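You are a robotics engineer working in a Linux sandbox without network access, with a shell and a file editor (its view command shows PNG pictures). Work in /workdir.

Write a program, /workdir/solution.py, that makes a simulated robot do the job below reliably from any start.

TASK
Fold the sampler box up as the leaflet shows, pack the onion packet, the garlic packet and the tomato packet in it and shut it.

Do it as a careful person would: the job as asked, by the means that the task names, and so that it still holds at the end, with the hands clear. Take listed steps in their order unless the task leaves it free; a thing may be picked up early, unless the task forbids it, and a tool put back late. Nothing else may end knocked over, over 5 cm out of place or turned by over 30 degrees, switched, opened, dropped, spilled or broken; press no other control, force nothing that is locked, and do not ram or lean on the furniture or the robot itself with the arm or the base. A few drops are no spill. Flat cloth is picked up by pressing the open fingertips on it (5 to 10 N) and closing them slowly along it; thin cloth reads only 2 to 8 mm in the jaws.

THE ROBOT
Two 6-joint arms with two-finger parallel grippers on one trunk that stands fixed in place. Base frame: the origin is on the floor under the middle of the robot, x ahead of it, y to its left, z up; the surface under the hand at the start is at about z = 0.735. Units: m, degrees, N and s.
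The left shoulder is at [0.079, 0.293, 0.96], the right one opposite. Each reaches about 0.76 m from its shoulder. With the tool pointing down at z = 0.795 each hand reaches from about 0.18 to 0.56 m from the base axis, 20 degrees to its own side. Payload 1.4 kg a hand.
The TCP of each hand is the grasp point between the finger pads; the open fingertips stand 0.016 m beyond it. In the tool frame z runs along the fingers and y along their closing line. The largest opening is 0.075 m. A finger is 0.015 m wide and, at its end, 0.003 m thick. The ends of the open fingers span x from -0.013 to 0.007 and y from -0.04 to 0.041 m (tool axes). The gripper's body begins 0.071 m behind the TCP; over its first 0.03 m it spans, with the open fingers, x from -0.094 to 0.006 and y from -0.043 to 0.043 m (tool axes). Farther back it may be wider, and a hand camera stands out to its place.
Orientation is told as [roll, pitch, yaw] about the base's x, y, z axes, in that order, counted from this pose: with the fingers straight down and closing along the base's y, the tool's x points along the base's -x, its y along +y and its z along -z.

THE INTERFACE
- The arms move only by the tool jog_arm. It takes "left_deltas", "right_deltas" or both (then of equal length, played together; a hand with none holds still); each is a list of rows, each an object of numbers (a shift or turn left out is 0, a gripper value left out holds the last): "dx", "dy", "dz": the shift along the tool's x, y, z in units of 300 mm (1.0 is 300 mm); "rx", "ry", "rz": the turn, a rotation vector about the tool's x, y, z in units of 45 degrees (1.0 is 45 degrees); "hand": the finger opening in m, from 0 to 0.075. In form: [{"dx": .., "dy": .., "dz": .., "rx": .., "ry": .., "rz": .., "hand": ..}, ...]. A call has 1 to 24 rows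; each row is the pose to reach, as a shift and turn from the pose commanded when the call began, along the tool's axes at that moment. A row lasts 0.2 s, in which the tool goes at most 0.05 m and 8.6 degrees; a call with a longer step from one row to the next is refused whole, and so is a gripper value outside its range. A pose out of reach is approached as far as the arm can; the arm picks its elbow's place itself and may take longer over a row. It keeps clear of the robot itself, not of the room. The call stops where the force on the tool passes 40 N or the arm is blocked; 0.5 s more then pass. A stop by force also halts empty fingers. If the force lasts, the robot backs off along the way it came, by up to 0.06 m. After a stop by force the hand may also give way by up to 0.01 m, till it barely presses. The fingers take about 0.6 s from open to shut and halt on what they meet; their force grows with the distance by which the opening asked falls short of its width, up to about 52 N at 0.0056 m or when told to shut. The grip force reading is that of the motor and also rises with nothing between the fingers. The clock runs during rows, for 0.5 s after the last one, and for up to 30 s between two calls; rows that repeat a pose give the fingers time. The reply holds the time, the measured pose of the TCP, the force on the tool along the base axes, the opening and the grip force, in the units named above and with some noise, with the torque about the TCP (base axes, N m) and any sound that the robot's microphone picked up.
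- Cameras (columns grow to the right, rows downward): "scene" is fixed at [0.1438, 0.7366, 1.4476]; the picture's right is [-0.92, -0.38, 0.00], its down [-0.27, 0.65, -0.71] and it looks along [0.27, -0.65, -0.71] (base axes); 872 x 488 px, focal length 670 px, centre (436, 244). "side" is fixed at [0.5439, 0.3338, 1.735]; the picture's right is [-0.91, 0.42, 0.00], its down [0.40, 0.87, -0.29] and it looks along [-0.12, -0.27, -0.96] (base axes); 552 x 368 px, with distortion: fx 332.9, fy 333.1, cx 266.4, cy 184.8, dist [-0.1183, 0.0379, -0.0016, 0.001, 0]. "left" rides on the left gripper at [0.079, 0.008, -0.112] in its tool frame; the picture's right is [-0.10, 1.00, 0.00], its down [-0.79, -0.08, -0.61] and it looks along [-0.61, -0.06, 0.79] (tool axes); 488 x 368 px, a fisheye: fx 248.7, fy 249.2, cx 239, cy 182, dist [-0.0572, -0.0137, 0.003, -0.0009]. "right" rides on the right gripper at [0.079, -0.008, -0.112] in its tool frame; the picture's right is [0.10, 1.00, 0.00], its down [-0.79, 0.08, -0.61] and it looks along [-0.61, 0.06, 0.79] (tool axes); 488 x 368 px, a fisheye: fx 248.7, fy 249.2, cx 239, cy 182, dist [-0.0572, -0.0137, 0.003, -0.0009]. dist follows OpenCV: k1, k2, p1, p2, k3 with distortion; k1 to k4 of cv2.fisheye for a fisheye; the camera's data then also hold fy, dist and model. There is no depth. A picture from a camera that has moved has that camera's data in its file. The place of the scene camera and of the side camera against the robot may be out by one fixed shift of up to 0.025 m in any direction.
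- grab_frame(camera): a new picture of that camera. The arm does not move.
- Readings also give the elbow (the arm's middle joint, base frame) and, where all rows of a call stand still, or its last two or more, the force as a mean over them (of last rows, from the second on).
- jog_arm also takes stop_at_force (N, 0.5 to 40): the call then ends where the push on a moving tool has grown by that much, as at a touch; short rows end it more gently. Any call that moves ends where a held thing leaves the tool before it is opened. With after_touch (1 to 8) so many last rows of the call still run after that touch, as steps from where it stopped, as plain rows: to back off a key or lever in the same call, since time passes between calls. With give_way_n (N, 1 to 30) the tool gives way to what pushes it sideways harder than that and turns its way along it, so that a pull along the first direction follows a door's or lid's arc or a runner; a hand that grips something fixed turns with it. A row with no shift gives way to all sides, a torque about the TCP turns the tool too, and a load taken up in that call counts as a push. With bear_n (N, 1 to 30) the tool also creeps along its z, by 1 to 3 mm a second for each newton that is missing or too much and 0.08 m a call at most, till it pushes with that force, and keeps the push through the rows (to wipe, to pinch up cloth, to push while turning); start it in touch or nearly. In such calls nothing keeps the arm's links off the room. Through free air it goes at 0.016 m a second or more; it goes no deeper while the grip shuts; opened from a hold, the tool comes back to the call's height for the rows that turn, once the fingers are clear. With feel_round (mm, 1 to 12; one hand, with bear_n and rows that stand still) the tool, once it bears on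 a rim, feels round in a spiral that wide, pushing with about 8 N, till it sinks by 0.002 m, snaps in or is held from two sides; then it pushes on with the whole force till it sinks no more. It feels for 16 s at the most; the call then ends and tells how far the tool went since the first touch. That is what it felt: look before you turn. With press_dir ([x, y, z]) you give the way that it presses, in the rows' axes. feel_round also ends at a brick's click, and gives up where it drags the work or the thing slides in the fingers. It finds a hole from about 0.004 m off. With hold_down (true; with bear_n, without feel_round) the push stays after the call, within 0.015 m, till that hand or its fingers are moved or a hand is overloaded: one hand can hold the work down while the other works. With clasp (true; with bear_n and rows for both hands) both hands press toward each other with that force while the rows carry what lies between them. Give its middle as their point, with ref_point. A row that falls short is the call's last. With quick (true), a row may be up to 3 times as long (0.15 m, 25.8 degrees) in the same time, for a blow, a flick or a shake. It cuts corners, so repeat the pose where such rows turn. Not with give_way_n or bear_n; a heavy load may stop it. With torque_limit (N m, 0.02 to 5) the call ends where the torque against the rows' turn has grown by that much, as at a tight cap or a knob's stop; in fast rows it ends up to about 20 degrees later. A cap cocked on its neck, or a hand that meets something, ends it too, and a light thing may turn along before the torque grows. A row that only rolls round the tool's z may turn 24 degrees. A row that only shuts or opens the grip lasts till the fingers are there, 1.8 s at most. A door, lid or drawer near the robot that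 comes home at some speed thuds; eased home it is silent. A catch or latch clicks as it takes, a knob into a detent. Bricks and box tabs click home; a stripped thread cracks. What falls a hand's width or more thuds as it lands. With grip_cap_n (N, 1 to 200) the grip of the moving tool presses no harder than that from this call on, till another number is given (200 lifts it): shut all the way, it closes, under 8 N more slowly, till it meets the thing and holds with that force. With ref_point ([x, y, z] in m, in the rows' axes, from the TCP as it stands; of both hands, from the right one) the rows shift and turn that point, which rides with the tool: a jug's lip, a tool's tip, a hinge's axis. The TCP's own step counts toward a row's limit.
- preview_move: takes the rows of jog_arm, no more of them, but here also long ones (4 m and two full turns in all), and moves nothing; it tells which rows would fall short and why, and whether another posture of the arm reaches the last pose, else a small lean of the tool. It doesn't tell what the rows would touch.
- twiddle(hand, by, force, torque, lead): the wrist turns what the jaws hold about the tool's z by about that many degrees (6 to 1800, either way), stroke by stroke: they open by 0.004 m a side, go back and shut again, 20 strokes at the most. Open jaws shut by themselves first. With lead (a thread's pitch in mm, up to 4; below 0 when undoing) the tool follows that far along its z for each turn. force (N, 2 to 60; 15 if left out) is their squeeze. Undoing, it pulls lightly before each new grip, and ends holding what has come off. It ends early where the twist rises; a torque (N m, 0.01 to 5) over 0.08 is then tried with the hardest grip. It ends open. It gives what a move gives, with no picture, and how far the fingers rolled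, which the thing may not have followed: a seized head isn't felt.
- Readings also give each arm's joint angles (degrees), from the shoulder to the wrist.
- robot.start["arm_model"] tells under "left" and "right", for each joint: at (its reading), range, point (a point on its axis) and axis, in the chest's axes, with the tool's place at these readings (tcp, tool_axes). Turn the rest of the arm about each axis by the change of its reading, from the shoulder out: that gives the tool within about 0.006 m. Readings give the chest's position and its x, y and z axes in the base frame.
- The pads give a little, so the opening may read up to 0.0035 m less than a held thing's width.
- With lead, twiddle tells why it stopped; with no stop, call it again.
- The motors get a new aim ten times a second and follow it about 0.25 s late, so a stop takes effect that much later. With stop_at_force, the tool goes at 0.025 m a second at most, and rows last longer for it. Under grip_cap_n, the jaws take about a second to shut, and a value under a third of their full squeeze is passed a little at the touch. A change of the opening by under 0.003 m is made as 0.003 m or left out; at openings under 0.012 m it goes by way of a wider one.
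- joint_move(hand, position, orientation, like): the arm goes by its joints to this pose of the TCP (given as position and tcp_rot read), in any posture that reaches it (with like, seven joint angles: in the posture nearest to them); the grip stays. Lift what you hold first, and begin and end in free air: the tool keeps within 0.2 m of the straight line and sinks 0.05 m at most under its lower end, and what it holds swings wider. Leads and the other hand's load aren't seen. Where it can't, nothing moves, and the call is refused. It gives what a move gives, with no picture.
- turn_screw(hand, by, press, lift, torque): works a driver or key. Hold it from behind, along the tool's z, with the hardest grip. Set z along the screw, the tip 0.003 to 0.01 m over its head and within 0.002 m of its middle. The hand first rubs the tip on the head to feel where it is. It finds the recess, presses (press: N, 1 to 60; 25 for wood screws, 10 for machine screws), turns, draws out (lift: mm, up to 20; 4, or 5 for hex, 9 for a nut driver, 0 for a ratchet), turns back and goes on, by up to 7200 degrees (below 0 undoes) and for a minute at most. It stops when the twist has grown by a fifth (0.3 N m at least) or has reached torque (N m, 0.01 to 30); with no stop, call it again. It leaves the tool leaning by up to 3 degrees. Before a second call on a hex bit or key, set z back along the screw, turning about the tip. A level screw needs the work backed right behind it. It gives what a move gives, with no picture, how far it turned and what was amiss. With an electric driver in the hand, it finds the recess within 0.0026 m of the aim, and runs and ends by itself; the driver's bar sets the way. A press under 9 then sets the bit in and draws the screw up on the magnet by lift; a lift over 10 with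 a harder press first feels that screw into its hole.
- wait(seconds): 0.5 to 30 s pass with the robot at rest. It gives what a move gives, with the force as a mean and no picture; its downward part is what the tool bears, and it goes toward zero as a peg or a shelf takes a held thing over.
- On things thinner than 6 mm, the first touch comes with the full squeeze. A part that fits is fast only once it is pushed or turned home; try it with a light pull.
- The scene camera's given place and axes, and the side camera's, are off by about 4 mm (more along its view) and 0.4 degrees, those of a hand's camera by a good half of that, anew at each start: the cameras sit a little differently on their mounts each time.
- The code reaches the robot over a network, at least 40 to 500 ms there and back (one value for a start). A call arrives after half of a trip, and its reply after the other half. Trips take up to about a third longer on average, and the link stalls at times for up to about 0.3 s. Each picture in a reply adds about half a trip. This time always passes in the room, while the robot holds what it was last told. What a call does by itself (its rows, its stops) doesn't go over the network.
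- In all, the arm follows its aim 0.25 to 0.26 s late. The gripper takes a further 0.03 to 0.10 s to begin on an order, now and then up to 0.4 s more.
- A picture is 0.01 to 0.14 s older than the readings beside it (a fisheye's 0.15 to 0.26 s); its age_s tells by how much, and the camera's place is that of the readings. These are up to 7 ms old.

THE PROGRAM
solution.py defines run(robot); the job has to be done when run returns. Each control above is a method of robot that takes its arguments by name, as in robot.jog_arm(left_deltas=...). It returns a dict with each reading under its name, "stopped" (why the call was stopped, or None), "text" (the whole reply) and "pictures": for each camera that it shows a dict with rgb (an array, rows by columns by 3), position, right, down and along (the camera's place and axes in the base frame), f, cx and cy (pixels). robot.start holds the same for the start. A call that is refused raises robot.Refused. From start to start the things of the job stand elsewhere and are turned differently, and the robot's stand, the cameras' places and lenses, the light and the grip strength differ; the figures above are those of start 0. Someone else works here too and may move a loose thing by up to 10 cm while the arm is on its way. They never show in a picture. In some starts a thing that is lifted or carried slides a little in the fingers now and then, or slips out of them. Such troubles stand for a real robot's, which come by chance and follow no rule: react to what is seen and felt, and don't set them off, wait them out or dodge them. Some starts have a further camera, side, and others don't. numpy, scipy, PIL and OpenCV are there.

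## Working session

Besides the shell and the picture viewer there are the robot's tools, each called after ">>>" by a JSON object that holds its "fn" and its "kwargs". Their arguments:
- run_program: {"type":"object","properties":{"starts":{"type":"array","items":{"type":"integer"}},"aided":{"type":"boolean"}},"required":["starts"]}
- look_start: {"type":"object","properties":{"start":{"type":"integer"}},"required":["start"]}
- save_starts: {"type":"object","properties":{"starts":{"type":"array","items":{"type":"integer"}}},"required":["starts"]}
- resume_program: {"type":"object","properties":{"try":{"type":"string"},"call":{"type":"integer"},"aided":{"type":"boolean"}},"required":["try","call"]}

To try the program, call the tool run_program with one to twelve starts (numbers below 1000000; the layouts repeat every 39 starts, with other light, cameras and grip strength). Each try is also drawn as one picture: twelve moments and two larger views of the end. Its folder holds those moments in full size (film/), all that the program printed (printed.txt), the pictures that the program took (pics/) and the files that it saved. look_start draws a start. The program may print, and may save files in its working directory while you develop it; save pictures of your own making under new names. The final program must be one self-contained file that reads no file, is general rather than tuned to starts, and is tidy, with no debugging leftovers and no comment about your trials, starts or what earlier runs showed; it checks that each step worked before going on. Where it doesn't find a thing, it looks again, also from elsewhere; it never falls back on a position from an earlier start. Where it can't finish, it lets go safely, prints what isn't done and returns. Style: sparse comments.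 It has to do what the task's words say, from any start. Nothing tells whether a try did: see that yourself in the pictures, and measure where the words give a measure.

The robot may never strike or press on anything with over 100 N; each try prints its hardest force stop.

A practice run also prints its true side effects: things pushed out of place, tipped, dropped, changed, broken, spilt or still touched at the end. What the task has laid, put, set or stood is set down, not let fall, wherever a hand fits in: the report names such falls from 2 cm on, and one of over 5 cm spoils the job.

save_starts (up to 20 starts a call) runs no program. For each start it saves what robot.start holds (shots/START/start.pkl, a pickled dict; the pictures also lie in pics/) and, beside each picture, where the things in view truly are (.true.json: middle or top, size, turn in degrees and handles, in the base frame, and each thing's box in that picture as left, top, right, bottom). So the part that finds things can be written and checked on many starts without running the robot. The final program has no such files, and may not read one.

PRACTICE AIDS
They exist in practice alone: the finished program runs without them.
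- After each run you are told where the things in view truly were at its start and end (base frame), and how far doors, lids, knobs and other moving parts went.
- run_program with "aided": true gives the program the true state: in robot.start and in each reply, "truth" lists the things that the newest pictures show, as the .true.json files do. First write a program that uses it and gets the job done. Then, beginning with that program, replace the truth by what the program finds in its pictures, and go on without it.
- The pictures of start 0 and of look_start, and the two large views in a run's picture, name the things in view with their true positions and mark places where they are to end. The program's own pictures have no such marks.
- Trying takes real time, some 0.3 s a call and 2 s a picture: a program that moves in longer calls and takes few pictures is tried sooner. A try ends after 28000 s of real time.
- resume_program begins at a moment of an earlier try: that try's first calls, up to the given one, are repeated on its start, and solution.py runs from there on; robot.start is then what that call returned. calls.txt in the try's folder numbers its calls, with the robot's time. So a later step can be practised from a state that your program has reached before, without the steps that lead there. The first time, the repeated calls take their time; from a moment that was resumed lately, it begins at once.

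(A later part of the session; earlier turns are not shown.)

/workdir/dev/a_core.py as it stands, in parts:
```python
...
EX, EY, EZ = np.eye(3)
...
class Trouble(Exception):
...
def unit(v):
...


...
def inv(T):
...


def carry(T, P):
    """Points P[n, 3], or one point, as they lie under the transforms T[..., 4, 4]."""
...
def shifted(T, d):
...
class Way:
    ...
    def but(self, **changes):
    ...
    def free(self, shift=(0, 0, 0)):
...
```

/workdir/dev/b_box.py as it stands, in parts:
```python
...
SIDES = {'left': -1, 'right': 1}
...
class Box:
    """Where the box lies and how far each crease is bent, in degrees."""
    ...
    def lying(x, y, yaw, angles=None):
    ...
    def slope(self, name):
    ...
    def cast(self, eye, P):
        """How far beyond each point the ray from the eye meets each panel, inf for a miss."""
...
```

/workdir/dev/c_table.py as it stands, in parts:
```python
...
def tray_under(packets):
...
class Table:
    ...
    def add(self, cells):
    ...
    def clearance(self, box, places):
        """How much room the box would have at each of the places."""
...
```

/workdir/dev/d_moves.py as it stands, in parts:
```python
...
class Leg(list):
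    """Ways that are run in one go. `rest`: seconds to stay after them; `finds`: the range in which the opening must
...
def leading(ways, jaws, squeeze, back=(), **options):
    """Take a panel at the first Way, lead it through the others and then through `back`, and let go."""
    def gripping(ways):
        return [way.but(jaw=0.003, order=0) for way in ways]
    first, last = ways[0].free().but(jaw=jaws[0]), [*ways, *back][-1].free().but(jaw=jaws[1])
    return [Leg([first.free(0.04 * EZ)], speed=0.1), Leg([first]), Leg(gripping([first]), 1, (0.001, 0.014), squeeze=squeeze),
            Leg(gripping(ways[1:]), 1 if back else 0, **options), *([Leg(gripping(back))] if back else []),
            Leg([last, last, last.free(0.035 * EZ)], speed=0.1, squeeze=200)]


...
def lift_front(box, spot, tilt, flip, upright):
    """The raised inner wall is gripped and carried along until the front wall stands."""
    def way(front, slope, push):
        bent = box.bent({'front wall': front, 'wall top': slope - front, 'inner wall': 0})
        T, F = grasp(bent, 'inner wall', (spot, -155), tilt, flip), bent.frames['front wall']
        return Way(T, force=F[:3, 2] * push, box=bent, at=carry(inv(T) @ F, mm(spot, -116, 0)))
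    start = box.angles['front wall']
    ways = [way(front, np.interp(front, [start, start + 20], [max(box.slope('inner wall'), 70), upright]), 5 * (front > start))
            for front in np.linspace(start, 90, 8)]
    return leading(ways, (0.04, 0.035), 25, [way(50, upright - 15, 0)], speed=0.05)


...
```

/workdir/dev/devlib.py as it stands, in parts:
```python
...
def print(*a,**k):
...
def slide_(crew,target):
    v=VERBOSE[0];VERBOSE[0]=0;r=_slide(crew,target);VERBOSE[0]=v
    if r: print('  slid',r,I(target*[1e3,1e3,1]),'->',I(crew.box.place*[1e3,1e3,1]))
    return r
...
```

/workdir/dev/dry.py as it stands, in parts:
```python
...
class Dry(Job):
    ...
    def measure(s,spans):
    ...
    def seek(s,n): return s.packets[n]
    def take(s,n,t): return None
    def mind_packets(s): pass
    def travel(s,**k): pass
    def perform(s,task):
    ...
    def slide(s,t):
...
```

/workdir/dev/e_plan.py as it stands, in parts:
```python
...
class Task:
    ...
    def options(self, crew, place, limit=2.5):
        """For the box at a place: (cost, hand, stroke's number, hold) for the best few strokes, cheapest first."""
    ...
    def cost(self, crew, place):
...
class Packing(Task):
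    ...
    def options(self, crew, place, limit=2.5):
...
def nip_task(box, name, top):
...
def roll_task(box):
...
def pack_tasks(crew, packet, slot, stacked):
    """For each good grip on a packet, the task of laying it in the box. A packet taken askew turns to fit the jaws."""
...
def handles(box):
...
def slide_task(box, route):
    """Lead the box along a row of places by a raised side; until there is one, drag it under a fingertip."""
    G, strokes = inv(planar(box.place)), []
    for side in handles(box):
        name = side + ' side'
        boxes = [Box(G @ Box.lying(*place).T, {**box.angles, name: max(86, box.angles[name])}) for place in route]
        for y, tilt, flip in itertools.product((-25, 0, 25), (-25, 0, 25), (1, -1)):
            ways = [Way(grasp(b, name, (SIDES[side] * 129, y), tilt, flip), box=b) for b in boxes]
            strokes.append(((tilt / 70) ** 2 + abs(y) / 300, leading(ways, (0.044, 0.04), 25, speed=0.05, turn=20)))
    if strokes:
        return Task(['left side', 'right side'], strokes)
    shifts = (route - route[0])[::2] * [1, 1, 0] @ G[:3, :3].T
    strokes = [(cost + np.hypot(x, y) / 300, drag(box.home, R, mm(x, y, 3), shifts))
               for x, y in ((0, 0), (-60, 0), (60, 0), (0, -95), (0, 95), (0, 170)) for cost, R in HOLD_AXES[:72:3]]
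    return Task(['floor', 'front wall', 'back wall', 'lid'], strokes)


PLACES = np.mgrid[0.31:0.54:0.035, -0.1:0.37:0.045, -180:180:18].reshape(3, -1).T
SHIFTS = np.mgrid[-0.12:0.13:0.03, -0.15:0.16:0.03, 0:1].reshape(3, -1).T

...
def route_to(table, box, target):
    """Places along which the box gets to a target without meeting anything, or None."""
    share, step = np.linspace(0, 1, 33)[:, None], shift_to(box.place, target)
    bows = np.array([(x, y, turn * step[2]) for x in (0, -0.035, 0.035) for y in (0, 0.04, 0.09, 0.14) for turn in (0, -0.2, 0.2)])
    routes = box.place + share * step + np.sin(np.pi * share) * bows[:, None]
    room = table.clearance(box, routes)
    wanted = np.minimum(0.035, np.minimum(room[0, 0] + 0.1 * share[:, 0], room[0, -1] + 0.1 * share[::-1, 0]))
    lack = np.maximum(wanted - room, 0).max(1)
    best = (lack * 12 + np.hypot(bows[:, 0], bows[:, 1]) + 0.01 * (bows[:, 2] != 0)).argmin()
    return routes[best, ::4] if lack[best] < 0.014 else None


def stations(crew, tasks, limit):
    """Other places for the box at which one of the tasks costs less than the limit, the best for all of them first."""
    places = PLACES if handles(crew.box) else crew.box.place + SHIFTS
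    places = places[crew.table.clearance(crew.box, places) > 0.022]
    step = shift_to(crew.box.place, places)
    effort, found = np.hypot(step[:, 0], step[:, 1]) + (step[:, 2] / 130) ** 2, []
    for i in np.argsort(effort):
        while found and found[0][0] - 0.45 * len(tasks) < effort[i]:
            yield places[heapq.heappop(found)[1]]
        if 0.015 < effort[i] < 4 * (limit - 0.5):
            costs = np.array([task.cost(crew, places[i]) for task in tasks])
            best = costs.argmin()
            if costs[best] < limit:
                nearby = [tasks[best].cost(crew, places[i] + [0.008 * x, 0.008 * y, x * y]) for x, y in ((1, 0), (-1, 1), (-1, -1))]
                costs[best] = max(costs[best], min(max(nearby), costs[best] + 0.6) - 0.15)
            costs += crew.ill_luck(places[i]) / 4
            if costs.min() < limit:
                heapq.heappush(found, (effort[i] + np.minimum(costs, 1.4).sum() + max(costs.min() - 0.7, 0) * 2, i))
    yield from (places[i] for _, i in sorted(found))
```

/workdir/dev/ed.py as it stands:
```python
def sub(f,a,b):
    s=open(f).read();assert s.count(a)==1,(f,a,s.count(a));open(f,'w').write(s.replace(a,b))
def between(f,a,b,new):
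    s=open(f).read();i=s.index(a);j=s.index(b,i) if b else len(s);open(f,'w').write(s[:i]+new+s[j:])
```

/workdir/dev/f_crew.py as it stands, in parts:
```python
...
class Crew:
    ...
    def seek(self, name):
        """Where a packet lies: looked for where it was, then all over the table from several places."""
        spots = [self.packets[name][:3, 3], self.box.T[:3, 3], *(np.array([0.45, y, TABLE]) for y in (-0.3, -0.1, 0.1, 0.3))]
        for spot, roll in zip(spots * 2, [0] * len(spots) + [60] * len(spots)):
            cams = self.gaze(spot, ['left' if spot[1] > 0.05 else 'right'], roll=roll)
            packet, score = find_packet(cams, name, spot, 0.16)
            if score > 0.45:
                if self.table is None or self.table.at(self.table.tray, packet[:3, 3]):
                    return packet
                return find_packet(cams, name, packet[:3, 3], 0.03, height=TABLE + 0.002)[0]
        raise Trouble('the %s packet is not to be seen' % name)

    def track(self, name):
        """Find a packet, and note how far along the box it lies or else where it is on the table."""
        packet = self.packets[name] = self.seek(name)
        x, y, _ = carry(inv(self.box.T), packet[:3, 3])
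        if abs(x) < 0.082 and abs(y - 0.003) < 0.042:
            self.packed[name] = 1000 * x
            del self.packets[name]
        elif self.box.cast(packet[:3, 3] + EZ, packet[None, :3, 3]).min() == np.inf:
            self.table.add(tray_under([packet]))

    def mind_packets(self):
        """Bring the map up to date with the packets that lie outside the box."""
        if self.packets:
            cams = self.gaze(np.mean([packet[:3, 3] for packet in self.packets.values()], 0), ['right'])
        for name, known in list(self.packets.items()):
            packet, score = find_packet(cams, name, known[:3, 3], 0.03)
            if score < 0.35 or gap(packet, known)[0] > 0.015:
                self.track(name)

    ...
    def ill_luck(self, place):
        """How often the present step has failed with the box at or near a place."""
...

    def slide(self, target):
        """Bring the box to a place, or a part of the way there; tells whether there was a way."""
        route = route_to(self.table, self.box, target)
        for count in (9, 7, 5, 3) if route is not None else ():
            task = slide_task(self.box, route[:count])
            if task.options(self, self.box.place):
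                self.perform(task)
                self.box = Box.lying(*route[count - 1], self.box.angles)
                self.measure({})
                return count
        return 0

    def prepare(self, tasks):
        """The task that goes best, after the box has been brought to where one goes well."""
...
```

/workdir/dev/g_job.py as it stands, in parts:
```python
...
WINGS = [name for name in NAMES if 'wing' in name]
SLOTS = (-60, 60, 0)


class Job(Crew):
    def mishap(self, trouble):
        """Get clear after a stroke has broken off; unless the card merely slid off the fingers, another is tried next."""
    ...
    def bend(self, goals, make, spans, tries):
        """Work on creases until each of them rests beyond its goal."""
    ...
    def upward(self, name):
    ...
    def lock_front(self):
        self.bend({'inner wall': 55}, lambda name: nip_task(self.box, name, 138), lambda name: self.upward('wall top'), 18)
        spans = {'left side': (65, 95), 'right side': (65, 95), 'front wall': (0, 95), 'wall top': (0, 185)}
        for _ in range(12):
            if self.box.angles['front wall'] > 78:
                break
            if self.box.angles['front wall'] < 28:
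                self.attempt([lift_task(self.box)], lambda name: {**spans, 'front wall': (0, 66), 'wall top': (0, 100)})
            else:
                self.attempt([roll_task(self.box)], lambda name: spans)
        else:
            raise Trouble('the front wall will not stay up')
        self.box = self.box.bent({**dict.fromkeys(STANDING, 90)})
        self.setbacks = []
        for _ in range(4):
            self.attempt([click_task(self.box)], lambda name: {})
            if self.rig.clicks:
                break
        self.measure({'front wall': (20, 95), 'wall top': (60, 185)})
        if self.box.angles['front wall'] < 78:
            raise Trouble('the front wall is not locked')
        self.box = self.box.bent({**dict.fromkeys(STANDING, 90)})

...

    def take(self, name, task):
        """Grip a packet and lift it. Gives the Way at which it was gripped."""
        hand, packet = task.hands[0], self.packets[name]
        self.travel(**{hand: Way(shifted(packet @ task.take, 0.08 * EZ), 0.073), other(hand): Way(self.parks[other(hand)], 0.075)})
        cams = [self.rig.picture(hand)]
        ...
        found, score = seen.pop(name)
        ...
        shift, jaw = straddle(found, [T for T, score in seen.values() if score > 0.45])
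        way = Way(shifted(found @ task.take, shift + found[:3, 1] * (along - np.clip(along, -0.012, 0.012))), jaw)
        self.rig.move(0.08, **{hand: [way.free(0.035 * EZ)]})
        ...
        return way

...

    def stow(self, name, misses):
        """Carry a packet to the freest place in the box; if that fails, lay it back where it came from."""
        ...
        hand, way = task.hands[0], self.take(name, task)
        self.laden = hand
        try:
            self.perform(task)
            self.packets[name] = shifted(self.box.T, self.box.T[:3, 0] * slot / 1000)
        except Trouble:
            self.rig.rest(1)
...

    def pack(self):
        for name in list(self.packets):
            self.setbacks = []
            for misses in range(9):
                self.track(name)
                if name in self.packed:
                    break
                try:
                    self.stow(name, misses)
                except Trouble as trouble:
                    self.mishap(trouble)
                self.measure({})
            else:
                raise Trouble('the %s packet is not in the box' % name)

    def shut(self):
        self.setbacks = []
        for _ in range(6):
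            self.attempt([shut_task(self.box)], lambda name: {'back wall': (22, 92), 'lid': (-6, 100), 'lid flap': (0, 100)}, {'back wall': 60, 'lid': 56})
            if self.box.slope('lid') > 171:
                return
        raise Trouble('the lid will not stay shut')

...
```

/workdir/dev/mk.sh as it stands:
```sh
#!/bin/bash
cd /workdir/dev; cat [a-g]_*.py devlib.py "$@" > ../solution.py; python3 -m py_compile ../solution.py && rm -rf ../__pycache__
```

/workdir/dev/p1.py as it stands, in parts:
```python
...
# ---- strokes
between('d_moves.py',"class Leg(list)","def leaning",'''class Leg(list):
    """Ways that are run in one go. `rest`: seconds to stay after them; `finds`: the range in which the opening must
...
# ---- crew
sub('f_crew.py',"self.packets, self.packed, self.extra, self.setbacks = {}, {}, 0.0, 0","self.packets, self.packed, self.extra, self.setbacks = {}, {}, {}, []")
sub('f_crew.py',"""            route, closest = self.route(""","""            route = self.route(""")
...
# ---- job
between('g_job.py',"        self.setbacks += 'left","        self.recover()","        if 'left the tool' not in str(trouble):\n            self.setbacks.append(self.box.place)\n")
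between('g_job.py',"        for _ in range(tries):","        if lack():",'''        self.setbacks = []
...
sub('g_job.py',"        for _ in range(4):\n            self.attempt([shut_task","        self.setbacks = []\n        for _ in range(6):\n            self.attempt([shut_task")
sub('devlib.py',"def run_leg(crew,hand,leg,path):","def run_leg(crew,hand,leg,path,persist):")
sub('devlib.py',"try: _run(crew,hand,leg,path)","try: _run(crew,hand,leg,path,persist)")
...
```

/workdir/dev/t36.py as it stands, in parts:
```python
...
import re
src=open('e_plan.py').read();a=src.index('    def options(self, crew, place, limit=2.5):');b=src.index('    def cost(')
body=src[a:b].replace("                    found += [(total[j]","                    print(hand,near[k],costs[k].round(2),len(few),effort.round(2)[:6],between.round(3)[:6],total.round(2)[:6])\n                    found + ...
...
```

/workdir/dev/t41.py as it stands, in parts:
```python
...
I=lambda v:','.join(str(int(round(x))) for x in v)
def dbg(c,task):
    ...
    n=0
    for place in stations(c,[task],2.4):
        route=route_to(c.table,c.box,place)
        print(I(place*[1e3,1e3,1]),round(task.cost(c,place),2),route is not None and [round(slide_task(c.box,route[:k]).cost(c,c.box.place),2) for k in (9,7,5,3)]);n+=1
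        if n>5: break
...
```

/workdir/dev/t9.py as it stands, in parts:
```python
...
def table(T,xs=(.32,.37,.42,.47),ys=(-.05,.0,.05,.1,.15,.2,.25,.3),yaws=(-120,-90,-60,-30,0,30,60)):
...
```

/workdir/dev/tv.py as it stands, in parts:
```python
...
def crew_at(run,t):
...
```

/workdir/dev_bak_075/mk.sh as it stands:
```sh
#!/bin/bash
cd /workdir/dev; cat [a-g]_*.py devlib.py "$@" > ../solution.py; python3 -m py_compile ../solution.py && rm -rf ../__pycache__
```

```bash
cd /workdir/dev; python3 - <<'E'
from ed import *
between('f_crew.py',"    def track(self, name):","    def mind_packets",'''    def track(self, name):
        """Find a packet, and note how far along the box it lies or else where it is on the table.
        One that was let go in the box and shows nowhere else has tipped over in there."""
        try:
            packet = self.packets[name] = self.seek(name)
        except Trouble:
            if name in self.packed:
                return
            raise
        x, y, _ = carry(inv(self.box.T), packet[:3, 3])
        self.packed.pop(name, None)
        if abs(x) < 0.082 and abs(y - 0.003) < 0.042:
            self.packed[name] = 1000 * x
            del self.packets[name]
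        elif self.box.cast(packet[:3, 3] + EZ, packet[None, :3, 3]).min() == np.inf:
            self.table.add(tray_under([packet]))

''')
sub('f_crew.py',"spots = [self.packets[name][:3, 3], self.box.T[:3, 3],","spots = [self.packets.get(name, self.box.T)[:3, 3], self.box.T[:3, 3],")
sub('g_job.py',"SLOTS = (-60, 60, 0)\n","")
between('g_job.py',"    def stow(self, name, misses):","        self.laden = hand",'''    def free_slot(self):
        """How far along the box the next packet is to lie, and whether it has to lie on another."""
        def room(x):
            return min([abs(x - taken) for taken in self.packed.values()], default=np.inf)
        slot = max(range(-58, 59, 2), key=room)
        return (slot, False) if room(slot) >= 44 else (np.clip(min(self.packed.values(), key=abs), -50, 50), True)

    def stow(self, name, misses):
        """Carry a packet to the freest place in the box; if that fails, lay it back where it came from."""
        slot, stacked = self.free_slot()
        tasks = pack_tasks(self, self.packets[name], slot, stacked)
        task = self.prepare(tasks[misses // 2 % max(len(tasks), 1):])
        for packed in list(self.packed):
            self.track(packed)
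        if abs(self.free_slot()[0] - slot) > 6:
            raise Trouble('the packets have shifted in the box')
        hand, way = task.hands[0], self.take(name, task, 0.002 * min(misses, 2))
''')
sub('g_job.py',"            self.packets[name] = shifted(self.box.T, self.box.T[:3, 0] * slot / 1000)\n","            self.packed[name] = slot\n            del self.packets[name]\n")
sub('g_job.py','''    def take(self, name, task):
        """Grip a packet and lift it. Gives the Way at which it was gripped."""''','''    def take(self, name, task, deeper):
        """Grip a packet and lift it. Gives the Way at which it was gripped."""''')
sub('g_job.py',"shift + found[:3, 1] * (along - np.clip(along, -0.012, 0.012))), jaw)","shift + found[:3, 1] * (along - np.clip(along, -0.012, 0.012)) - deeper * EZ), jaw)")
between('g_job.py',"    def pack(self):","    def shut",'''    def pack(self):
        for _ in range(2):
            for name in list(self.packets):
                self.pack_one(name)
        if self.packets:
            raise Trouble('the %s packet has left the box' % min(self.packets))

    def pack_one(self, name):
        self.setbacks = []
        for misses in range(9):
            self.track(name)
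            if name in self.packed:
                return
            try:
                self.stow(name, misses)
            except Trouble as trouble:
                self.mishap(trouble)
            self.measure({})
        raise Trouble('the %s packet is not in the box' % name)

''')
sub('e_plan.py','''        boxes = [Box(G @ Box.lying(*place).T, {**box.angles, name: max(86, box.angles[name])}) for place in route]
''','''        boxes = [Box(G @ Box.lying(*place).T, {**box.angles, name: max(86, box.angles[name])}) for place in route]
        height = 139 if box.angles['back wall'] > 28 else 129  # over any packets
''')
sub('e_plan.py',"(SIDES[side] * 129, y), tilt, flip)","(SIDES[side] * height, y), tilt, flip)")
sub('dry.py',"def take(s,n,t): return None","def take(s,n,t,d): return None\n    def track(s,n): pass")
E
grep -n "39" ../runs/088_start39/log.txt | head -0; awk '/^mark 2/{f=1} /^mark 3/{f=0} f' ../runs/088_start39/log.txt | cut -c1-150 | sed -n 1,200p | awk 'NR<=8 || NR>=40 && NR<=62'
```

```text
mark 2 t 722.3
> left side left z 7,0,-100 x 0,-100,0 hold None err -9,7,0 t 733.6 cpu 0.3
  =  | off:  | 392,166,-55 err -12,4,0 tilt 0 cpu 0.7
  slid 9 380,170,-54 -> 380,170,-55
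> inner wall left z 21,4,-98 x -98,1,-21 hold None err -9,10,0 t 762.9 cpu 0.3
  = T4/5 | off:  | 397,172,-53 err -13,5,-1 tilt 0 cpu 1.7
> inner wall left z 21,4,-98 x -98,1,-21 hold None err -11,10,0 t 790.7 cpu 0.3
  = T6/8 | off:  | 399,177,-52 err -12,6,0 tilt 0 cpu 1.8
  =  | off: T46/37 I0/8 | 359,207,-37 err -10,8,0 tilt 0 cpu 0.6
  slid 9 345,215,-36 -> 349,215,-37
> inner wall right z 0,34,-94 x -100,0,0 hold 0,12,2 err -12,6,-1 t 1250.1 cpu 0.3
! the right hand missed its grip LS78 RS86 LB68 RB67 LF64 RF68 T37 I7 t 1261.5
  = LS80/78 RS87/86 F-0/0 T42/37 | off: I0/8 | 357,210,-37 err -11,11,0 tilt 0 cpu 6.7
> left side left z -5,0,-100 x 0,100,0 hold None err -7,21,-1 t 1305.5 cpu 0.3
  =  | off: I0/8 | 358,206,-1 err -12,8,0 tilt 0 cpu 0.7
  slid 9 345,215,0 -> 346,214,-1
  share 0.68 2 349,206,-2 358,206,-1
> inner wall right z 42,31,-85 x -91,14,-40 hold 0,12,2 err -9,0,-1 t 1334.4 cpu 0.3
! the right hand missed its grip LS78 RS86 LB68 RB67 LF64 RF68 T37 I7 t 1345.8
  = LS79/78 RS87/86 F-0/0 T41/37 | off: I0/8 | 353,210,-1 err -10,8,0 tilt 0 cpu 6.7
> left side left z -6,0,-100 x 0,100,0 hold None err -10,14,-1 t 1386.0 cpu 0.3
  =  | off: I0/8 | 391,209,34 err -12,5,1 tilt 0 cpu 0.7
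  slid 9 380,215,36 -> 379,214,35
> inner wall right z 42,31,-85 x -91,14,-40 hold 0,12,2 err -10,7,1 t 1414.4 cpu 0.4
! the right hand missed its grip LS78 RS86 LB68 RB67 LF64 RF68 T37 I7 t 1425.8
  = LS79/78 RS88/86 F-0/0 T41/37 | off: I0/8 | 385,214,34 err -9,9,0 tilt 0 cpu 6.1
> left side left z -4,0,-100 x 0,100,0 hold None err -11,18,0 t 1464.7 cpu 0.3
  =  | off: I0/8 | 313,169,-36 err -9,8,0 tilt 0 cpu 0.7
  slid 9 310,170,-36 -> 304,177,-36
> inner wall right z -42,31,-85 x -91,-14,40 hold 0,-15,3 err -12,14,0 t 1497.1 cpu 0.3
! the right hand missed its grip LS78 RS86 LB68 RB67 LF64 RF65 T37 I8 t 1508.6
```

```bash
cd /workdir/dev; python3 - <<'E'
from ed import *
sub('d_moves.py','''    first, last = ways[0].free().but(jaw=jaws[0]), [*ways, *back][-1].free().but(jaw=jaws[1])
    return [Leg([first.free(0.04 * EZ)], speed=0.1), Leg([first]),''','''
    def above(way, distance):
        return way.free(distance * unit(EZ - way.T[:3, 1] * way.T[2, 1]))
    first, last = ways[0].free().but(jaw=jaws[0]), [*ways, *back][-1].free().but(jaw=jaws[1])
    return [Leg([above(first, 0.04)], speed=0.1), Leg([first]),''')
sub('d_moves.py',"Leg([last, last, last.free(0.035 * EZ)], speed=0.1, squeeze=200)]","Leg([last, last, above(last, 0.035)], speed=0.1, squeeze=200)]")
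sub('d_moves.py',"return leading(ways, (0.04, 0.035), 25, [way(50","return leading(ways, (0.05, 0.035), 25, [way(50")
between('g_job.py',"        self.bend({'inner wall': 55}","        spans = {'left side'","")
sub('g_job.py','''        for _ in range(12):
            if self.box.angles['front wall'] > 78:
                break
            if self.box.angles['front wall'] < 28:
''','''        self.setbacks = []
        for _ in range(12):
            if self.box.angles['front wall'] > 78:
                break
            if self.box.angles['front wall'] < 28:
                if self.box.slope('inner wall') < 55:
                    self.bend({'inner wall': 55}, lambda name: nip_task(self.box, name, 138), lambda name: self.upward('wall top'), 18)
''')
E
sed -n '/^def leading/,/^def twist/p' d_moves.py; awk '/^mark 2/{f=1} /^mark 3/{f=0} f' ../runs/088_start39/log.txt | cut -c1-130 | sed -n 8,40p;  awk '/^mark 2/{f=1} /^mark 3/{f=0} f' ../runs/088_start27/log.txt | cut -c1-130 | head -50
```

```text
def leading(ways, jaws, squeeze, back=(), **options):
    """Take a panel at the first Way, lead it through the others and then through `back`, and let go."""
    def gripping(ways):
        return [way.but(jaw=0.003, order=0) for way in ways]

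    def above(way, distance):
        return way.free(distance * unit(EZ - way.T[:3, 1] * way.T[2, 1]))
    first, last = ways[0].free().but(jaw=jaws[0]), [*ways, *back][-1].free().but(jaw=jaws[1])
    return [Leg([above(first, 0.04)], speed=0.1), Leg([first]), Leg(gripping([first]), 1, (0.001, 0.014), squeeze=squeeze),
            Leg(gripping(ways[1:]), 1 if back else 0, **options), *([Leg(gripping(back))] if back else []),
            Leg([last, last, above(last, 0.035)], speed=0.1, squeeze=200)]


def twist_ear(box, name, radius, tilts, flip, top):
  = T6/8 | off:  | 399,177,-52 err -12,6,0 tilt 0 cpu 1.8
> inner wall left z 0,4,-100 x -100,0,0 hold None err -11,11,0 t 818.6 cpu 0.3
  = T6/6 | off:  | 399,178,-52 err -12,6,-1 tilt 0 cpu 1.9
> inner wall left z 0,4,-100 x -100,0,0 hold None err -10,12,-1 t 845.3 cpu 0.3
  = T5/6 | off:  | 400,179,-52 err -12,5,-1 tilt 0 cpu 2.1
> inner wall left z 21,4,-98 x -98,1,-21 hold None err -11,10,0 t 872.3 cpu 0.3
  = T5/6 | off:  | 400,179,-52 err -13,5,-1 tilt 0 cpu 2.1
> left side left z -7,0,-100 x 0,-100,0 hold None err -8,13,-1 t 902.7 cpu 0.3
  =  | off:  | 425,260,-54 err -13,5,0 tilt 0 cpu 0.7
  slid 9 415,260,-54 -> 412,265,-54
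> inner wall left z 0,4,-100 x -100,0,0 hold None err -14,11,0 t 932.3 cpu 0.3
! stopped in row 15 (left hand): the held thing left the tool LS78 RS86 LB68 RB68 LF65 RF68 T19 I2 t 942.0
  = T12/14 | off:  | 440,267,-55 err -13,7,-1 tilt 0 cpu 2.0
> inner wall left z 21,4,-98 x -98,1,-21 hold None err -14,9,0 t 968.5 cpu 0.3
  = T16/18 | off:  | 444,273,-54 err -13,7,0 tilt 0 cpu 2.0
> inner wall left z 21,4,-98 x -98,1,-21 hold None err -14,9,0 t 995.3 cpu 0.3
  = T19/20 | off:  | 450,279,-54 err -13,7,0 tilt 0 cpu 2.1
> inner wall left z 21,4,-98 x -98,1,-21 hold None err -15,9,1 t 1022.2 cpu 0.3
! stopped in row 15 (left hand): the held thing left the tool LS78 RS85 LB68 RB67 LF65 RF68 T51 I18 t 1031.9
  = T24/24 | off:  | 458,290,-52 err -12,7,0 tilt 0 cpu 2.0
> inner wall left z 21,4,-98 x -98,1,-21 hold None err -14,9,1 t 1058.2 cpu 0.3
  = T56/48 | off: I0/12 | 467,300,-50 err -11,11,0 tilt 0 cpu 1.8
> left side left z 7,0,-100 x 0,-100,0 hold None err -13,9,-1 t 1096.1 cpu 0.3
  =  | off: T56/48 I0/12 | 421,166,-55 err -11,5,0 tilt 0 cpu 0.7
  slid 9 415,170,-54 -> 410,171,-55
> inner wall right z -42,31,-85 x -91,-14,40 hold -45,-15,2 err -11,10,-1 t 1127.5 cpu 0.3
! the right hand missed its grip LS78 RS85 LB68 RB67 LF65 RF68 T37 I7 t 1139.1
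  = LS81/78 RS89/85 F-3/0 T47/37 | off: I0/7 | 421,167,-55 err -12,7,0 tilt 0 cpu 5.9
> inner wall right z -42,31,-85 x -91,-14,40 hold -45,-15,2 err -14,7,0 t 1173.0 cpu 0.3
! the right hand missed its grip LS78 RS85 LB68 RB67 LF65 RF68 T37 I7 t 1184.5
  = LS81/78 RS89/85 F-3/0 T46/37 | off: I0/7 | 420,168,-55 err -10,10,-1 tilt 0 cpu 5.6
> left side left z -2,0,-100 x 0,-100,0 hold None err -7,12,-1 t 1221.8 cpu 0.3
  =  | off: T46/37 I0/8 | 359,207,-37 err -10,8,0 tilt 0 cpu 0.6
mark 2 t 682.8
> left side left z 7,0,-100 x 0,-100,0 hold None err 0,14,0 t 693.4 cpu 0.3
  =  | off:  | 453,247,-55 err 1,11,1 tilt 0 cpu 0.7
  slid 9 450,260,-54 -> 454,258,-54
> inner wall left z 21,4,-98 x -98,1,-21 hold None err 3,6,1 t 720.0 cpu 0.3
  = T3/4 | off:  | 452,249,-54 err 2,8,1 tilt 0 cpu 1.9
> inner wall left z 21,4,-98 x -98,1,-21 hold None err 3,5,1 t 746.2 cpu 0.3
  = T4/5 | off:  | 450,249,-53 err 1,8,1 tilt 0 cpu 1.8
> inner wall left z 0,4,-100 x -100,0,0 hold None err 1,6,1 t 772.3 cpu 0.3
  = T5/6 | off:  | 452,249,-53 err 1,8,1 tilt 0 cpu 1.6
> inner wall left z 41,4,-91 x -91,2,-41 hold None err 3,8,1 t 798.2 cpu 0.3
  = T5/6 | off:  | 454,251,-53 err 2,9,1 tilt 0 cpu 1.8
> inner wall left z 21,4,-98 x -98,1,-21 hold None err 2,6,1 t 823.2 cpu 0.3
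  = T8/10 | off:  | 457,255,-52 err 2,9,0 tilt 0 cpu 1.8
> inner wall left z 21,4,-98 x -98,1,-21 hold None err 3,6,0 t 848.5 cpu 0.3
  = T14/16 | off:  | 462,259,-51 err 1,8,0 tilt 0 cpu 1.9
> inner wall left z 21,4,-98 x -98,1,-21 hold None err 2,6,0 t 873.8 cpu 0.3
  = T15/18 | off:  | 470,269,-49 err 2,8,0 tilt 0 cpu 1.9
> inner wall left z 21,4,-98 x -98,1,-21 hold None err 3,8,0 t 899.0 cpu 0.3
  = T19/20 | off: LF68/61 | 481,279,-48 err 1,9,0 tilt 0 cpu 1.8
> inner wall left z 21,4,-98 x -98,1,-21 hold None err 2,7,0 t 924.3 cpu 0.3
  = T23/24 | off: LF68/61 | 485,285,-47 err 1,9,0 tilt 0 cpu 1.7
> inner wall left z 21,4,-98 x -98,1,-21 hold None err 3,7,0 t 949.5 cpu 0.3
  = T34/27 | off: LF68/62 I0/9 | 497,298,-45 err 2,10,0 tilt 0 cpu 1.9
> inner wall left z 21,4,-98 x -98,1,-21 hold None err 3,10,0 t 981.2 cpu 0.3
  = T66/57 | off: I0/11 | 497,298,-45 err 1,11,1 tilt 0 cpu 1.8
> left side left z 7,0,-100 x 0,-100,0 hold None err 0,14,1 t 1017.3 cpu 0.3
  =  | off: T66/57 I0/11 | 380,165,-36 err 4,8,1 tilt 0 cpu 0.7
  slid 9 380,170,-36 -> 384,173,-35
> inner wall right z 0,34,-94 x -100,0,0 hold -45,12,3 err 7,8,0 t 1047.9 cpu 0.3
  = LS72/71 RS74/74 F41/43 T32/31 | off:  | 380,166,-36 err 5,8,1 tilt 0 cpu 6.2
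! no way to get at the inner wall LS71 RS74 LB68 RB67? LF69 RF70 F43 T31 t 1087.9
  = LS74/71 RS74/74 F41/43 T32/31 | off:  | 380,166,-36 err 4,9,1 tilt 0 cpu 9.9
! no way to get at the inner wall LS71 RS74 LB68 RB67? LF69 RF70 F43 T31 t 1111.8
  = LS73/71 RS74/74 F41/43 T32/31 | off:  | 380,166,-36 err 5,8,1 tilt 0 cpu 9.7
! no way to get at the inner wall LS71 RS74 LB68 RB67? LF69 RF70 F43 T31 t 1135.5
  = LS73/71 RS74/74 F42/43 T31/31 | off:  | 380,166,-36 err 4,9,1 tilt 0 cpu 9.6
! no way to get at the inner wall LS71 RS74 LB68 RB67? LF69 RF70 F43 T31 t 1159.2
  = LS73/71 RS73/74 F41/43 T31/31 | off:  | 380,166,-36 err 4,8,1 tilt 0 cpu 10.7
! no way to get at the inner wall LS71 RS74 LB68 RB67? LF69 RF70 F43 T31 t 1184.0
  = LS74/71 RS73/74 F42/43 T31/31 | off:  | 380,166,-36 err 4,8,1 tilt 0 cpu 10.6
! no way to get at the inner wall LS71 RS74 LB68 RB67? LF69 RF70 F43 T31 t 1208.6
  = LS73/71 RS73/74 F42/43 T31/31 | off:  | 380,166,-36 err 4,9,1 tilt 0 cpu 10.9
! no way to get at the inner wall LS71 RS74 LB68 RB67? LF69 RF70 F43 T31 t 1233.5
  = LS74/71 RS74/74 F42/43 T31/31 | off:  | 380,166,-36 err 4,9,1 tilt 0 cpu 9.6
! no way to get at the inner wall LS71 RS74 LB68 RB67? LF69 RF70 F43 T31 t 1257.1
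  = LS74/71 RS73/74 F42/43 T31/31 | off:  | 380,166,-36 err 4,9,1 tilt 0 cpu 10.1
! no way to get at the inner wall LS71 RS74 LB68 RB67? LF69 RF70 F43 T31 t 1281.1
  = LS74/71 RS73/74 F42/43 T31/31 | off:  | 380,166,-36 err 4,9,1 tilt 0 cpu 10.2
! no way to get at the inner wall LS71 RS74 LB68 RB67? LF69 RF70 F43 T31 t 1305.2
```

```bash
cd /workdir/dev; python3 t41.py; cat t42.py; python3 t42.py 088_start27 1105 088_start18 425
```

```text
{'front wall': 0, 'wall top': 0, 'inner wall': 0, 'back wall': 0, 'lid': 0, 'lid flap': 0, 'left side': 80, 'left front ear': 69, 'left back ear': 0, 'left lid wing': 0, 'right side': 82, 'right front ear': 68, 'right back ear': 69, 'right lid wing': 0}
strokes 23 holds 1585 now 9.0 edge 0.126 clear [0.]
345,260,-54 0.1 False
345,215,-54 0.09 False
345,305,-54 0.3 False
345,170,-54 0.09 False
345,125,-54 0.09 False
380,260,-36 0.09 False
{'front wall': 41, 'wall top': 32, 'inner wall': 0, 'back wall': 0, 'lid': 0, 'lid flap': 0, 'left side': 74, 'left front ear': 68, 'left back ear': 69, 'left lid wing': 0, 'right side': 74, 'right front ear': 68, 'right back ear': 68, 'right lid wing': 0}
strokes 10 holds 822 now 9.0 edge 0.258 clear [0.]
380,305,162 2.13 False
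from t41 import *
import cv2
def draw(c,places):
    t=c.table;im=np.dstack([255-90*t.taken.astype(np.uint8)-90*t.tall.astype(np.uint8)]*3).copy()
    for k,p in enumerate(places):
        for r,cc in Plan.cells(Box.lying(*p,c.box.angles).cloud()): cv2.circle(im,(int(cc),int(r)),0,[(0,0,255),(255,0,0),(0,150,0)][k%3],-1)
    r=int(Plan.cells(np.array([t.edge,0,0]))[0]);im[max(r,0)]=(0,200,200)
    return im[::-1,::-1]
if __name__=='__main__':
    ims=[]
    for run,t in zip(sys.argv[1::2],sys.argv[2::2]):
        c,L=crew_at(run,float(t));ims.append(draw(c,[c.box.place]))
    cv2.imwrite('/workdir/pics/r.png',np.hstack(ims))
```

View /workdir/pics/r.png

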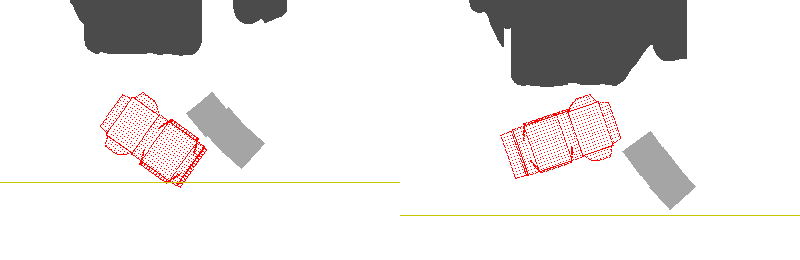

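```bash
cd /workdir/dev; cat > t46.py <<'E'
from t41 import *
c,L=crew_at('088_start27',1105);task=roll_task(c.box)
t0=time.time()
P=np.mgrid[0.29:0.56:0.02,0.0:0.42:0.025,-180:180:9].reshape(3,-1).T
cl=c.table.clearance(c.box,P);print(len(P),(cl>.01).sum())
res=[]
for p,k in zip(P,cl):
    if k>0.008:
        v=task.cost(c,p)
        if v<2.5: res.append((v,k,p))
print(time.time()-t0,len(res))
for v,k,p in sorted(res,key=lambda r:r[0])[:40]: print(round(v,2),round(k*1e3),I(p*[1e3,1e3,1]),route_to(c.table,c.box,p) is not None)
E
python3 t46.py
```

```text
9520 2160
4.322562217712402 47
0.42 16 350,150,-9 True
0.47 11 370,150,-18 True
0.49 22 370,150,-36 True
0.52 9 350,150,-18 True
0.52 14 370,150,-27 True
0.56 16 350,175,-9 True
0.56 14 390,150,-45 True
0.59 11 370,175,-9 True
0.64 11 370,175,0 True
0.64 23 350,175,0 True
0.67 22 370,175,-18 True
0.69 11 370,175,9 True
0.72 16 350,175,9 True
0.74 25 370,175,-27 True
0.76 9 350,175,-18 True
0.8 9 350,175,18 True
0.86 23 370,175,-36 True
0.99 25 350,200,0 True
1.01 9 390,175,-18 True
1.07 16 350,200,9 True
1.13 16 350,200,-9 True
1.17 9 350,200,-18 True
1.27 9 350,200,18 True
1.51 12 350,300,-180 False
1.57 16 350,300,171 False
1.59 25 350,325,-180 True
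1.61 9 350,250,162 False
1.62 16 370,275,162 False
1.71 9 350,275,162 False
1.72 22 370,250,153 False
1.72 11 370,300,171 True
1.75 16 370,200,144 False
1.76 11 350,325,-171 True
1.82 14 370,325,-180 True
1.91 9 390,250,153 False
1.91 9 350,300,162 False
1.95 28 370,300,162 False
1.98 25 370,275,153 False
2.0 16 370,225,144 False
2.07 16 350,325,171 True
```

```bash
cd /workdir/dev; python3 - <<'E'
from ed import *
sub('e_plan.py','''PLACES = np.mgrid[0.31:0.54:0.035, -0.1:0.37:0.045, -180:180:18].reshape(3, -1).T
''','''COARSE = np.mgrid[0.31:0.54:0.035, -0.1:0.37:0.045, -180:180:18].reshape(3, -1).T, 0.022
FINE = np.mgrid[0.29:0.56:0.02, -0.1:0.42:0.025, -180:180:9].reshape(3, -1).T, 0.015
''')
sub('e_plan.py',"for x in (0, -0.035, 0.035) for y in (0, 0.04, 0.09, 0.14) for turn in (0, -0.2, 0.2)])","for x in (0, -0.035, 0.035, -0.07, -0.105) for y in (0, -0.04, 0.04, 0.09, 0.14) for turn in (0, -0.2, 0.2)])")
sub('e_plan.py','''def stations(crew, tasks, limit):
    """Other places for the box at which one of the tasks costs less than the limit, the best for all of them first."""
    places = PLACES if handles(crew.box) else crew.box.place + SHIFTS
    places = places[crew.table.clearance(crew.box, places) > 0.022]
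''','''def stations(crew, tasks, limit, grid, margin):
    """Other places for the box at which one of the tasks costs less than the limit, the best for all of them first."""
    places = grid if handles(crew.box) else crew.box.place + SHIFTS
    places = places[crew.table.clearance(crew.box, places) > margin]
''')
between('f_crew.py',"    def slide(self, target):",None,'''    def slide(self, route):
        """Bring the box along a route, or a part of it; tells whether there was a way."""
        for count in (9, 7, 5, 3):
            task = slide_task(self.box, route[:count])
            if task.options(self, self.box.place):
                self.perform(task)
                self.box = Box.lying(*route[count - 1], self.box.angles)
                self.measure({})
                return True
        return False

    def routes(self, tasks, now):
        """Routes to places at which a task would cost less than now."""
        searches = [(now - 0.15, *COARSE)] if now < 1.6 else [(1.45, *COARSE), (min(now - 0.15, 2.4), *FINE)]
        for search in searches:
            routes = (route_to(self.table, self.box, place) for place in stations(self, tasks, *search))
            yield from itertools.islice((route for route in routes if route is not None), 10)

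    def prepare(self, tasks):
        """The task that goes best, after the box has been brought to where one goes well."""
        if not tasks:
            raise Trouble('it is out of reach')
        for good in (0.9, 1.3, 1.8, 2.5):
            now = min(task.cost(self, self.box.place) for task in tasks) + self.ill_luck(self.box.place) / 4
            if now < good:
                break
            for n, route in enumerate(self.routes(tasks, now)):
                if n == 0 and good == 0.9:
                    self.mind_packets()
                    route = route_to(self.table, self.box, route[-1])
                if route is not None and self.slide(route):
                    break
            else:
                break
        return min(tasks, key=lambda task: task.cost(self, self.box.place))
''')
sub('devlib.py',"I(target*[1e3,1e3,1])","I(target[-1]*[1e3,1e3,1])")
sub('t41.py','''    for place in stations(c,[task],2.4):
        route=route_to(c.table,c.box,place)
''','''    for route in c.routes([task],9):
        place=route[-1]
''')
E
time python3 t41.py; (python3 dry.py $(seq 0 2 38) > d1.txt 2>&1 &  python3 dry.py $(seq 1 2 37) > d2.txt 2>&1; wait) ; cat d1.txt d2.txt | sed 's/  */ /g' | awk '{n=gsub(/~/,"~"); s=""; for(i=1;i<=NF;i++) if ($i !~ /^~?\(/ && $i !~ /^~\(/) s=s" "$i; print n, s}' | cut -c1-220
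```

```text
{'front wall': 0, 'wall top': 0, 'inner wall': 0, 'back wall': 0, 'lid': 0, 'lid flap': 0, 'left side': 80, 'left front ear': 69, 'left back ear': 0, 'left lid wing': 0, 'right side': 82, 'right front ear': 68, 'right back ear': 69, 'right lid wing': 0}
strokes 23 holds 1585 now 9.0 edge 0.126 clear [0.]
345,350,-36 0.29 [np.float64(0.0), np.float64(0.0), np.float64(0.0), np.float64(0.0)]
345,305,-180 0.99 [np.float64(0.09), np.float64(0.01), np.float64(0.0), np.float64(0.0)]
345,350,-180 1.04 [np.float64(0.11), np.float64(0.01), np.float64(0.0), np.float64(0.0)]
310,350,-180 1.04 [np.float64(0.2), np.float64(0.13), np.float64(0.0), np.float64(0.0)]
345,215,-126 1.23 [np.float64(0.0), np.float64(0.0), np.float64(0.0), np.float64(0.0)]
310,305,-180 1.07 [np.float64(0.14), np.float64(0.13), np.float64(0.0), np.float64(0.0)]
{'front wall': 41, 'wall top': 32, 'inner wall': 0, 'back wall': 0, 'lid': 0, 'lid flap': 0, 'left side': 74, 'left front ear': 68, 'left back ear': 69, 'left lid wing': 0, 'right side': 74, 'right front ear': 68, 'right back ear': 68, 'right lid wing': 0}
strokes 10 holds 822 now 9.0 edge 0.258 clear [0.]
350,150,-9 0.42 [np.float64(0.06), np.float64(0.0), np.float64(0.0), np.float64(0.0)]
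370,150,-36 0.49 [np.float64(0.0), np.float64(0.0), np.float64(0.0), np.float64(0.0)]
350,175,-9 0.56 [np.float64(0.06), np.float64(0.0), np.float64(0.0), np.float64(0.0)]
370,175,-18 0.67 [np.float64(0.0), np.float64(0.0), np.float64(0.0), np.float64(0.0)]
350,175,0 0.64 [np.float64(0.06), np.float64(0.0), np.float64(0.0), np.float64(0.0)]
370,175,-27 0.74 [np.float64(0.0), np.float64(0.0), np.float64(0.0), np.float64(0.0)]
Still running in the background as job /tmp/bash_jobs.1000/0dff893536dd (pid 15033).
real	0m26.932s
user	0m25.546s
sys	0m1.544s
```

```bash
tail -n 39 /tmp/bash_jobs.1000/0dff893536dd/stdout
```

```text
4  # 0 28,18,-93 edge 0.16: 24s
5  # 2 48,22,-34 edge 0.16: 33s
6  # 4 38,17,-103 edge 0.21: 30s
6  # 6 41,23,-56 edge 0.23: 40s
6  # 8 35,18,-35 edge 0.21: drag(38,33,-35) 33s
7  # 10 53,25,38 edge 0.23: LBEl0.9 56s
7  # 12 36,22,-102 edge 0.18: 34s
3  # 14 35,7,9 edge 0.16: RSl0.9 23s
5  # 16 36,20,-120 edge 0.24: LBEl0.9 46s
8  # 18 33,18,-108 edge 0.23: LBEl0.9 IWl1.3 IWl1.3 46s
5  # 20 34,11,-12 edge 0.15: drag(43,17,-12) 28s
12  # 22 52,22,-37 edge 0.35: drag(49,37,-37) LFEl1.0 IWl1.5 LLWl1.0 Ll0.9 47s
7  # 24 38,17,-109 edge 0.26: IWl0.9 34s
6  # 26 33,8,-137 edge 0.23: 25s
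9  # 28 46,8,-81 edge 0.31: 47s
3  # 30 37,9,-61 edge 0.13: 32s
3  # 32 50,8,73 edge 0.22: 27s
4  # 34 29,23,-74 edge 0.17: 51s
4  # 36 36,-2,-74 edge 0.20: 33s
6  # 38 39,21,-68 edge 0.21: 38s
5  # 1 35,19,-11 edge 0.15: drag(44,34,-11) IWr0.9 28s
9  # 3 48,-7,-36 edge 0.30: LLWl0.9 32s
7  # 5 34,18,-21 edge 0.13: drag(37,34,-21) IWr0.9 Ll0.9 26s
5  # 7 42,8,-94 edge 0.23: 37s
9  # 9 37,16,-31 edge 0.22: 42s
4  # 11 38,14,-5 edge 0.21: RFEr0.9 30s
4  # 13 42,9,21 edge 0.26: 30s
8  # 15 46,7,-36 edge 0.15: 35s
4  # 17 40,13,-8 edge 0.15: RFEr0.9 32s
7  # 19 45,10,-7 edge 0.31: drag(48,13,-7) IWl0.9 39s
7  # 21 43,13,-107 edge 0.25: 57s
6  # 23 53,24,-45 edge 0.25: 32s
5  # 25 42,27,-69 edge 0.15: 31s
7  # 27 40,27,-97 edge 0.25: LBEl0.9 44s
5  # 29 38,18,-88 edge 0.21: 25s
4  # 31 49,28,-39 edge 0.25: RFEr0.9 27s
5  # 33 38,18,-82 edge 0.15: 29s
3  # 35 43,6,-46 edge 0.21: 22s
12  # 37 44,33,16 edge 0.30: drag(48,33,16) 51s
```

```bash
cd /workdir/dev; cat m0.py; ./mk.sh m0.py; cat sm.py
```

```text
def main(robot):
    chain(Job(robot))
import sys,re,glob
for d in sorted(glob.glob('/workdir/runs/%s_start*'%sys.argv[1]),key=lambda d:int(d.split('start')[1])):
    if len(sys.argv)>2 and d.split('start')[1] not in sys.argv[2:]: continue
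    L=open(d+'/log.txt').read().splitlines();o=[];n=0
    for l in L:
        if l.startswith('>'): n+=1
        elif l.startswith('mark'): o.append('[%s:%d@%.0f]'%(l.split()[1],n,float(l.split()[3])));n=0
        elif l.startswith('!') and 'left the tool' not in l and not l.startswith('! None'): o.append(re.sub(r' (LS|RS)\d.* t ',' t',l).replace('stopped in row','row').replace('the ','')[:95])
        elif l.startswith('  share') and float(l.split()[1])<.6: o.append('sh'+l.split()[1])
        elif l.startswith('  ='):
            for k,a,b in re.findall(r'([A-Z]+)(-?\d+)/(-?\d+)',l.split('| off')[0]):
                if abs(int(a)-int(b))>9 and not (k=='T' and int(b)>74) and not(k=='P' and int(b)>80): o.append('%s%s/%s'%(k,a,b))
        elif l.startswith('  seen') and 'true' in l and len(l.split('true ')[1].split(',')[0])<4 and abs(int(l.split('true ')[1].split(',')[1]))<50 and abs(int(l.split('true ')[1].split(',')[0]))<90: o.append('in '+l.split('true ')[1])
        elif l.startswith('end'): o.append('END '+' '.join(w for w in l.split() if re.match(r'(F|B|L|P|I)\d',w)))
        elif 'Error' in l or 'Trouble:' in l: o.append(l[-110:])
    print(d.split('start')[1],'L%d'%(int(d.split('start')[1])%39),*o)
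```

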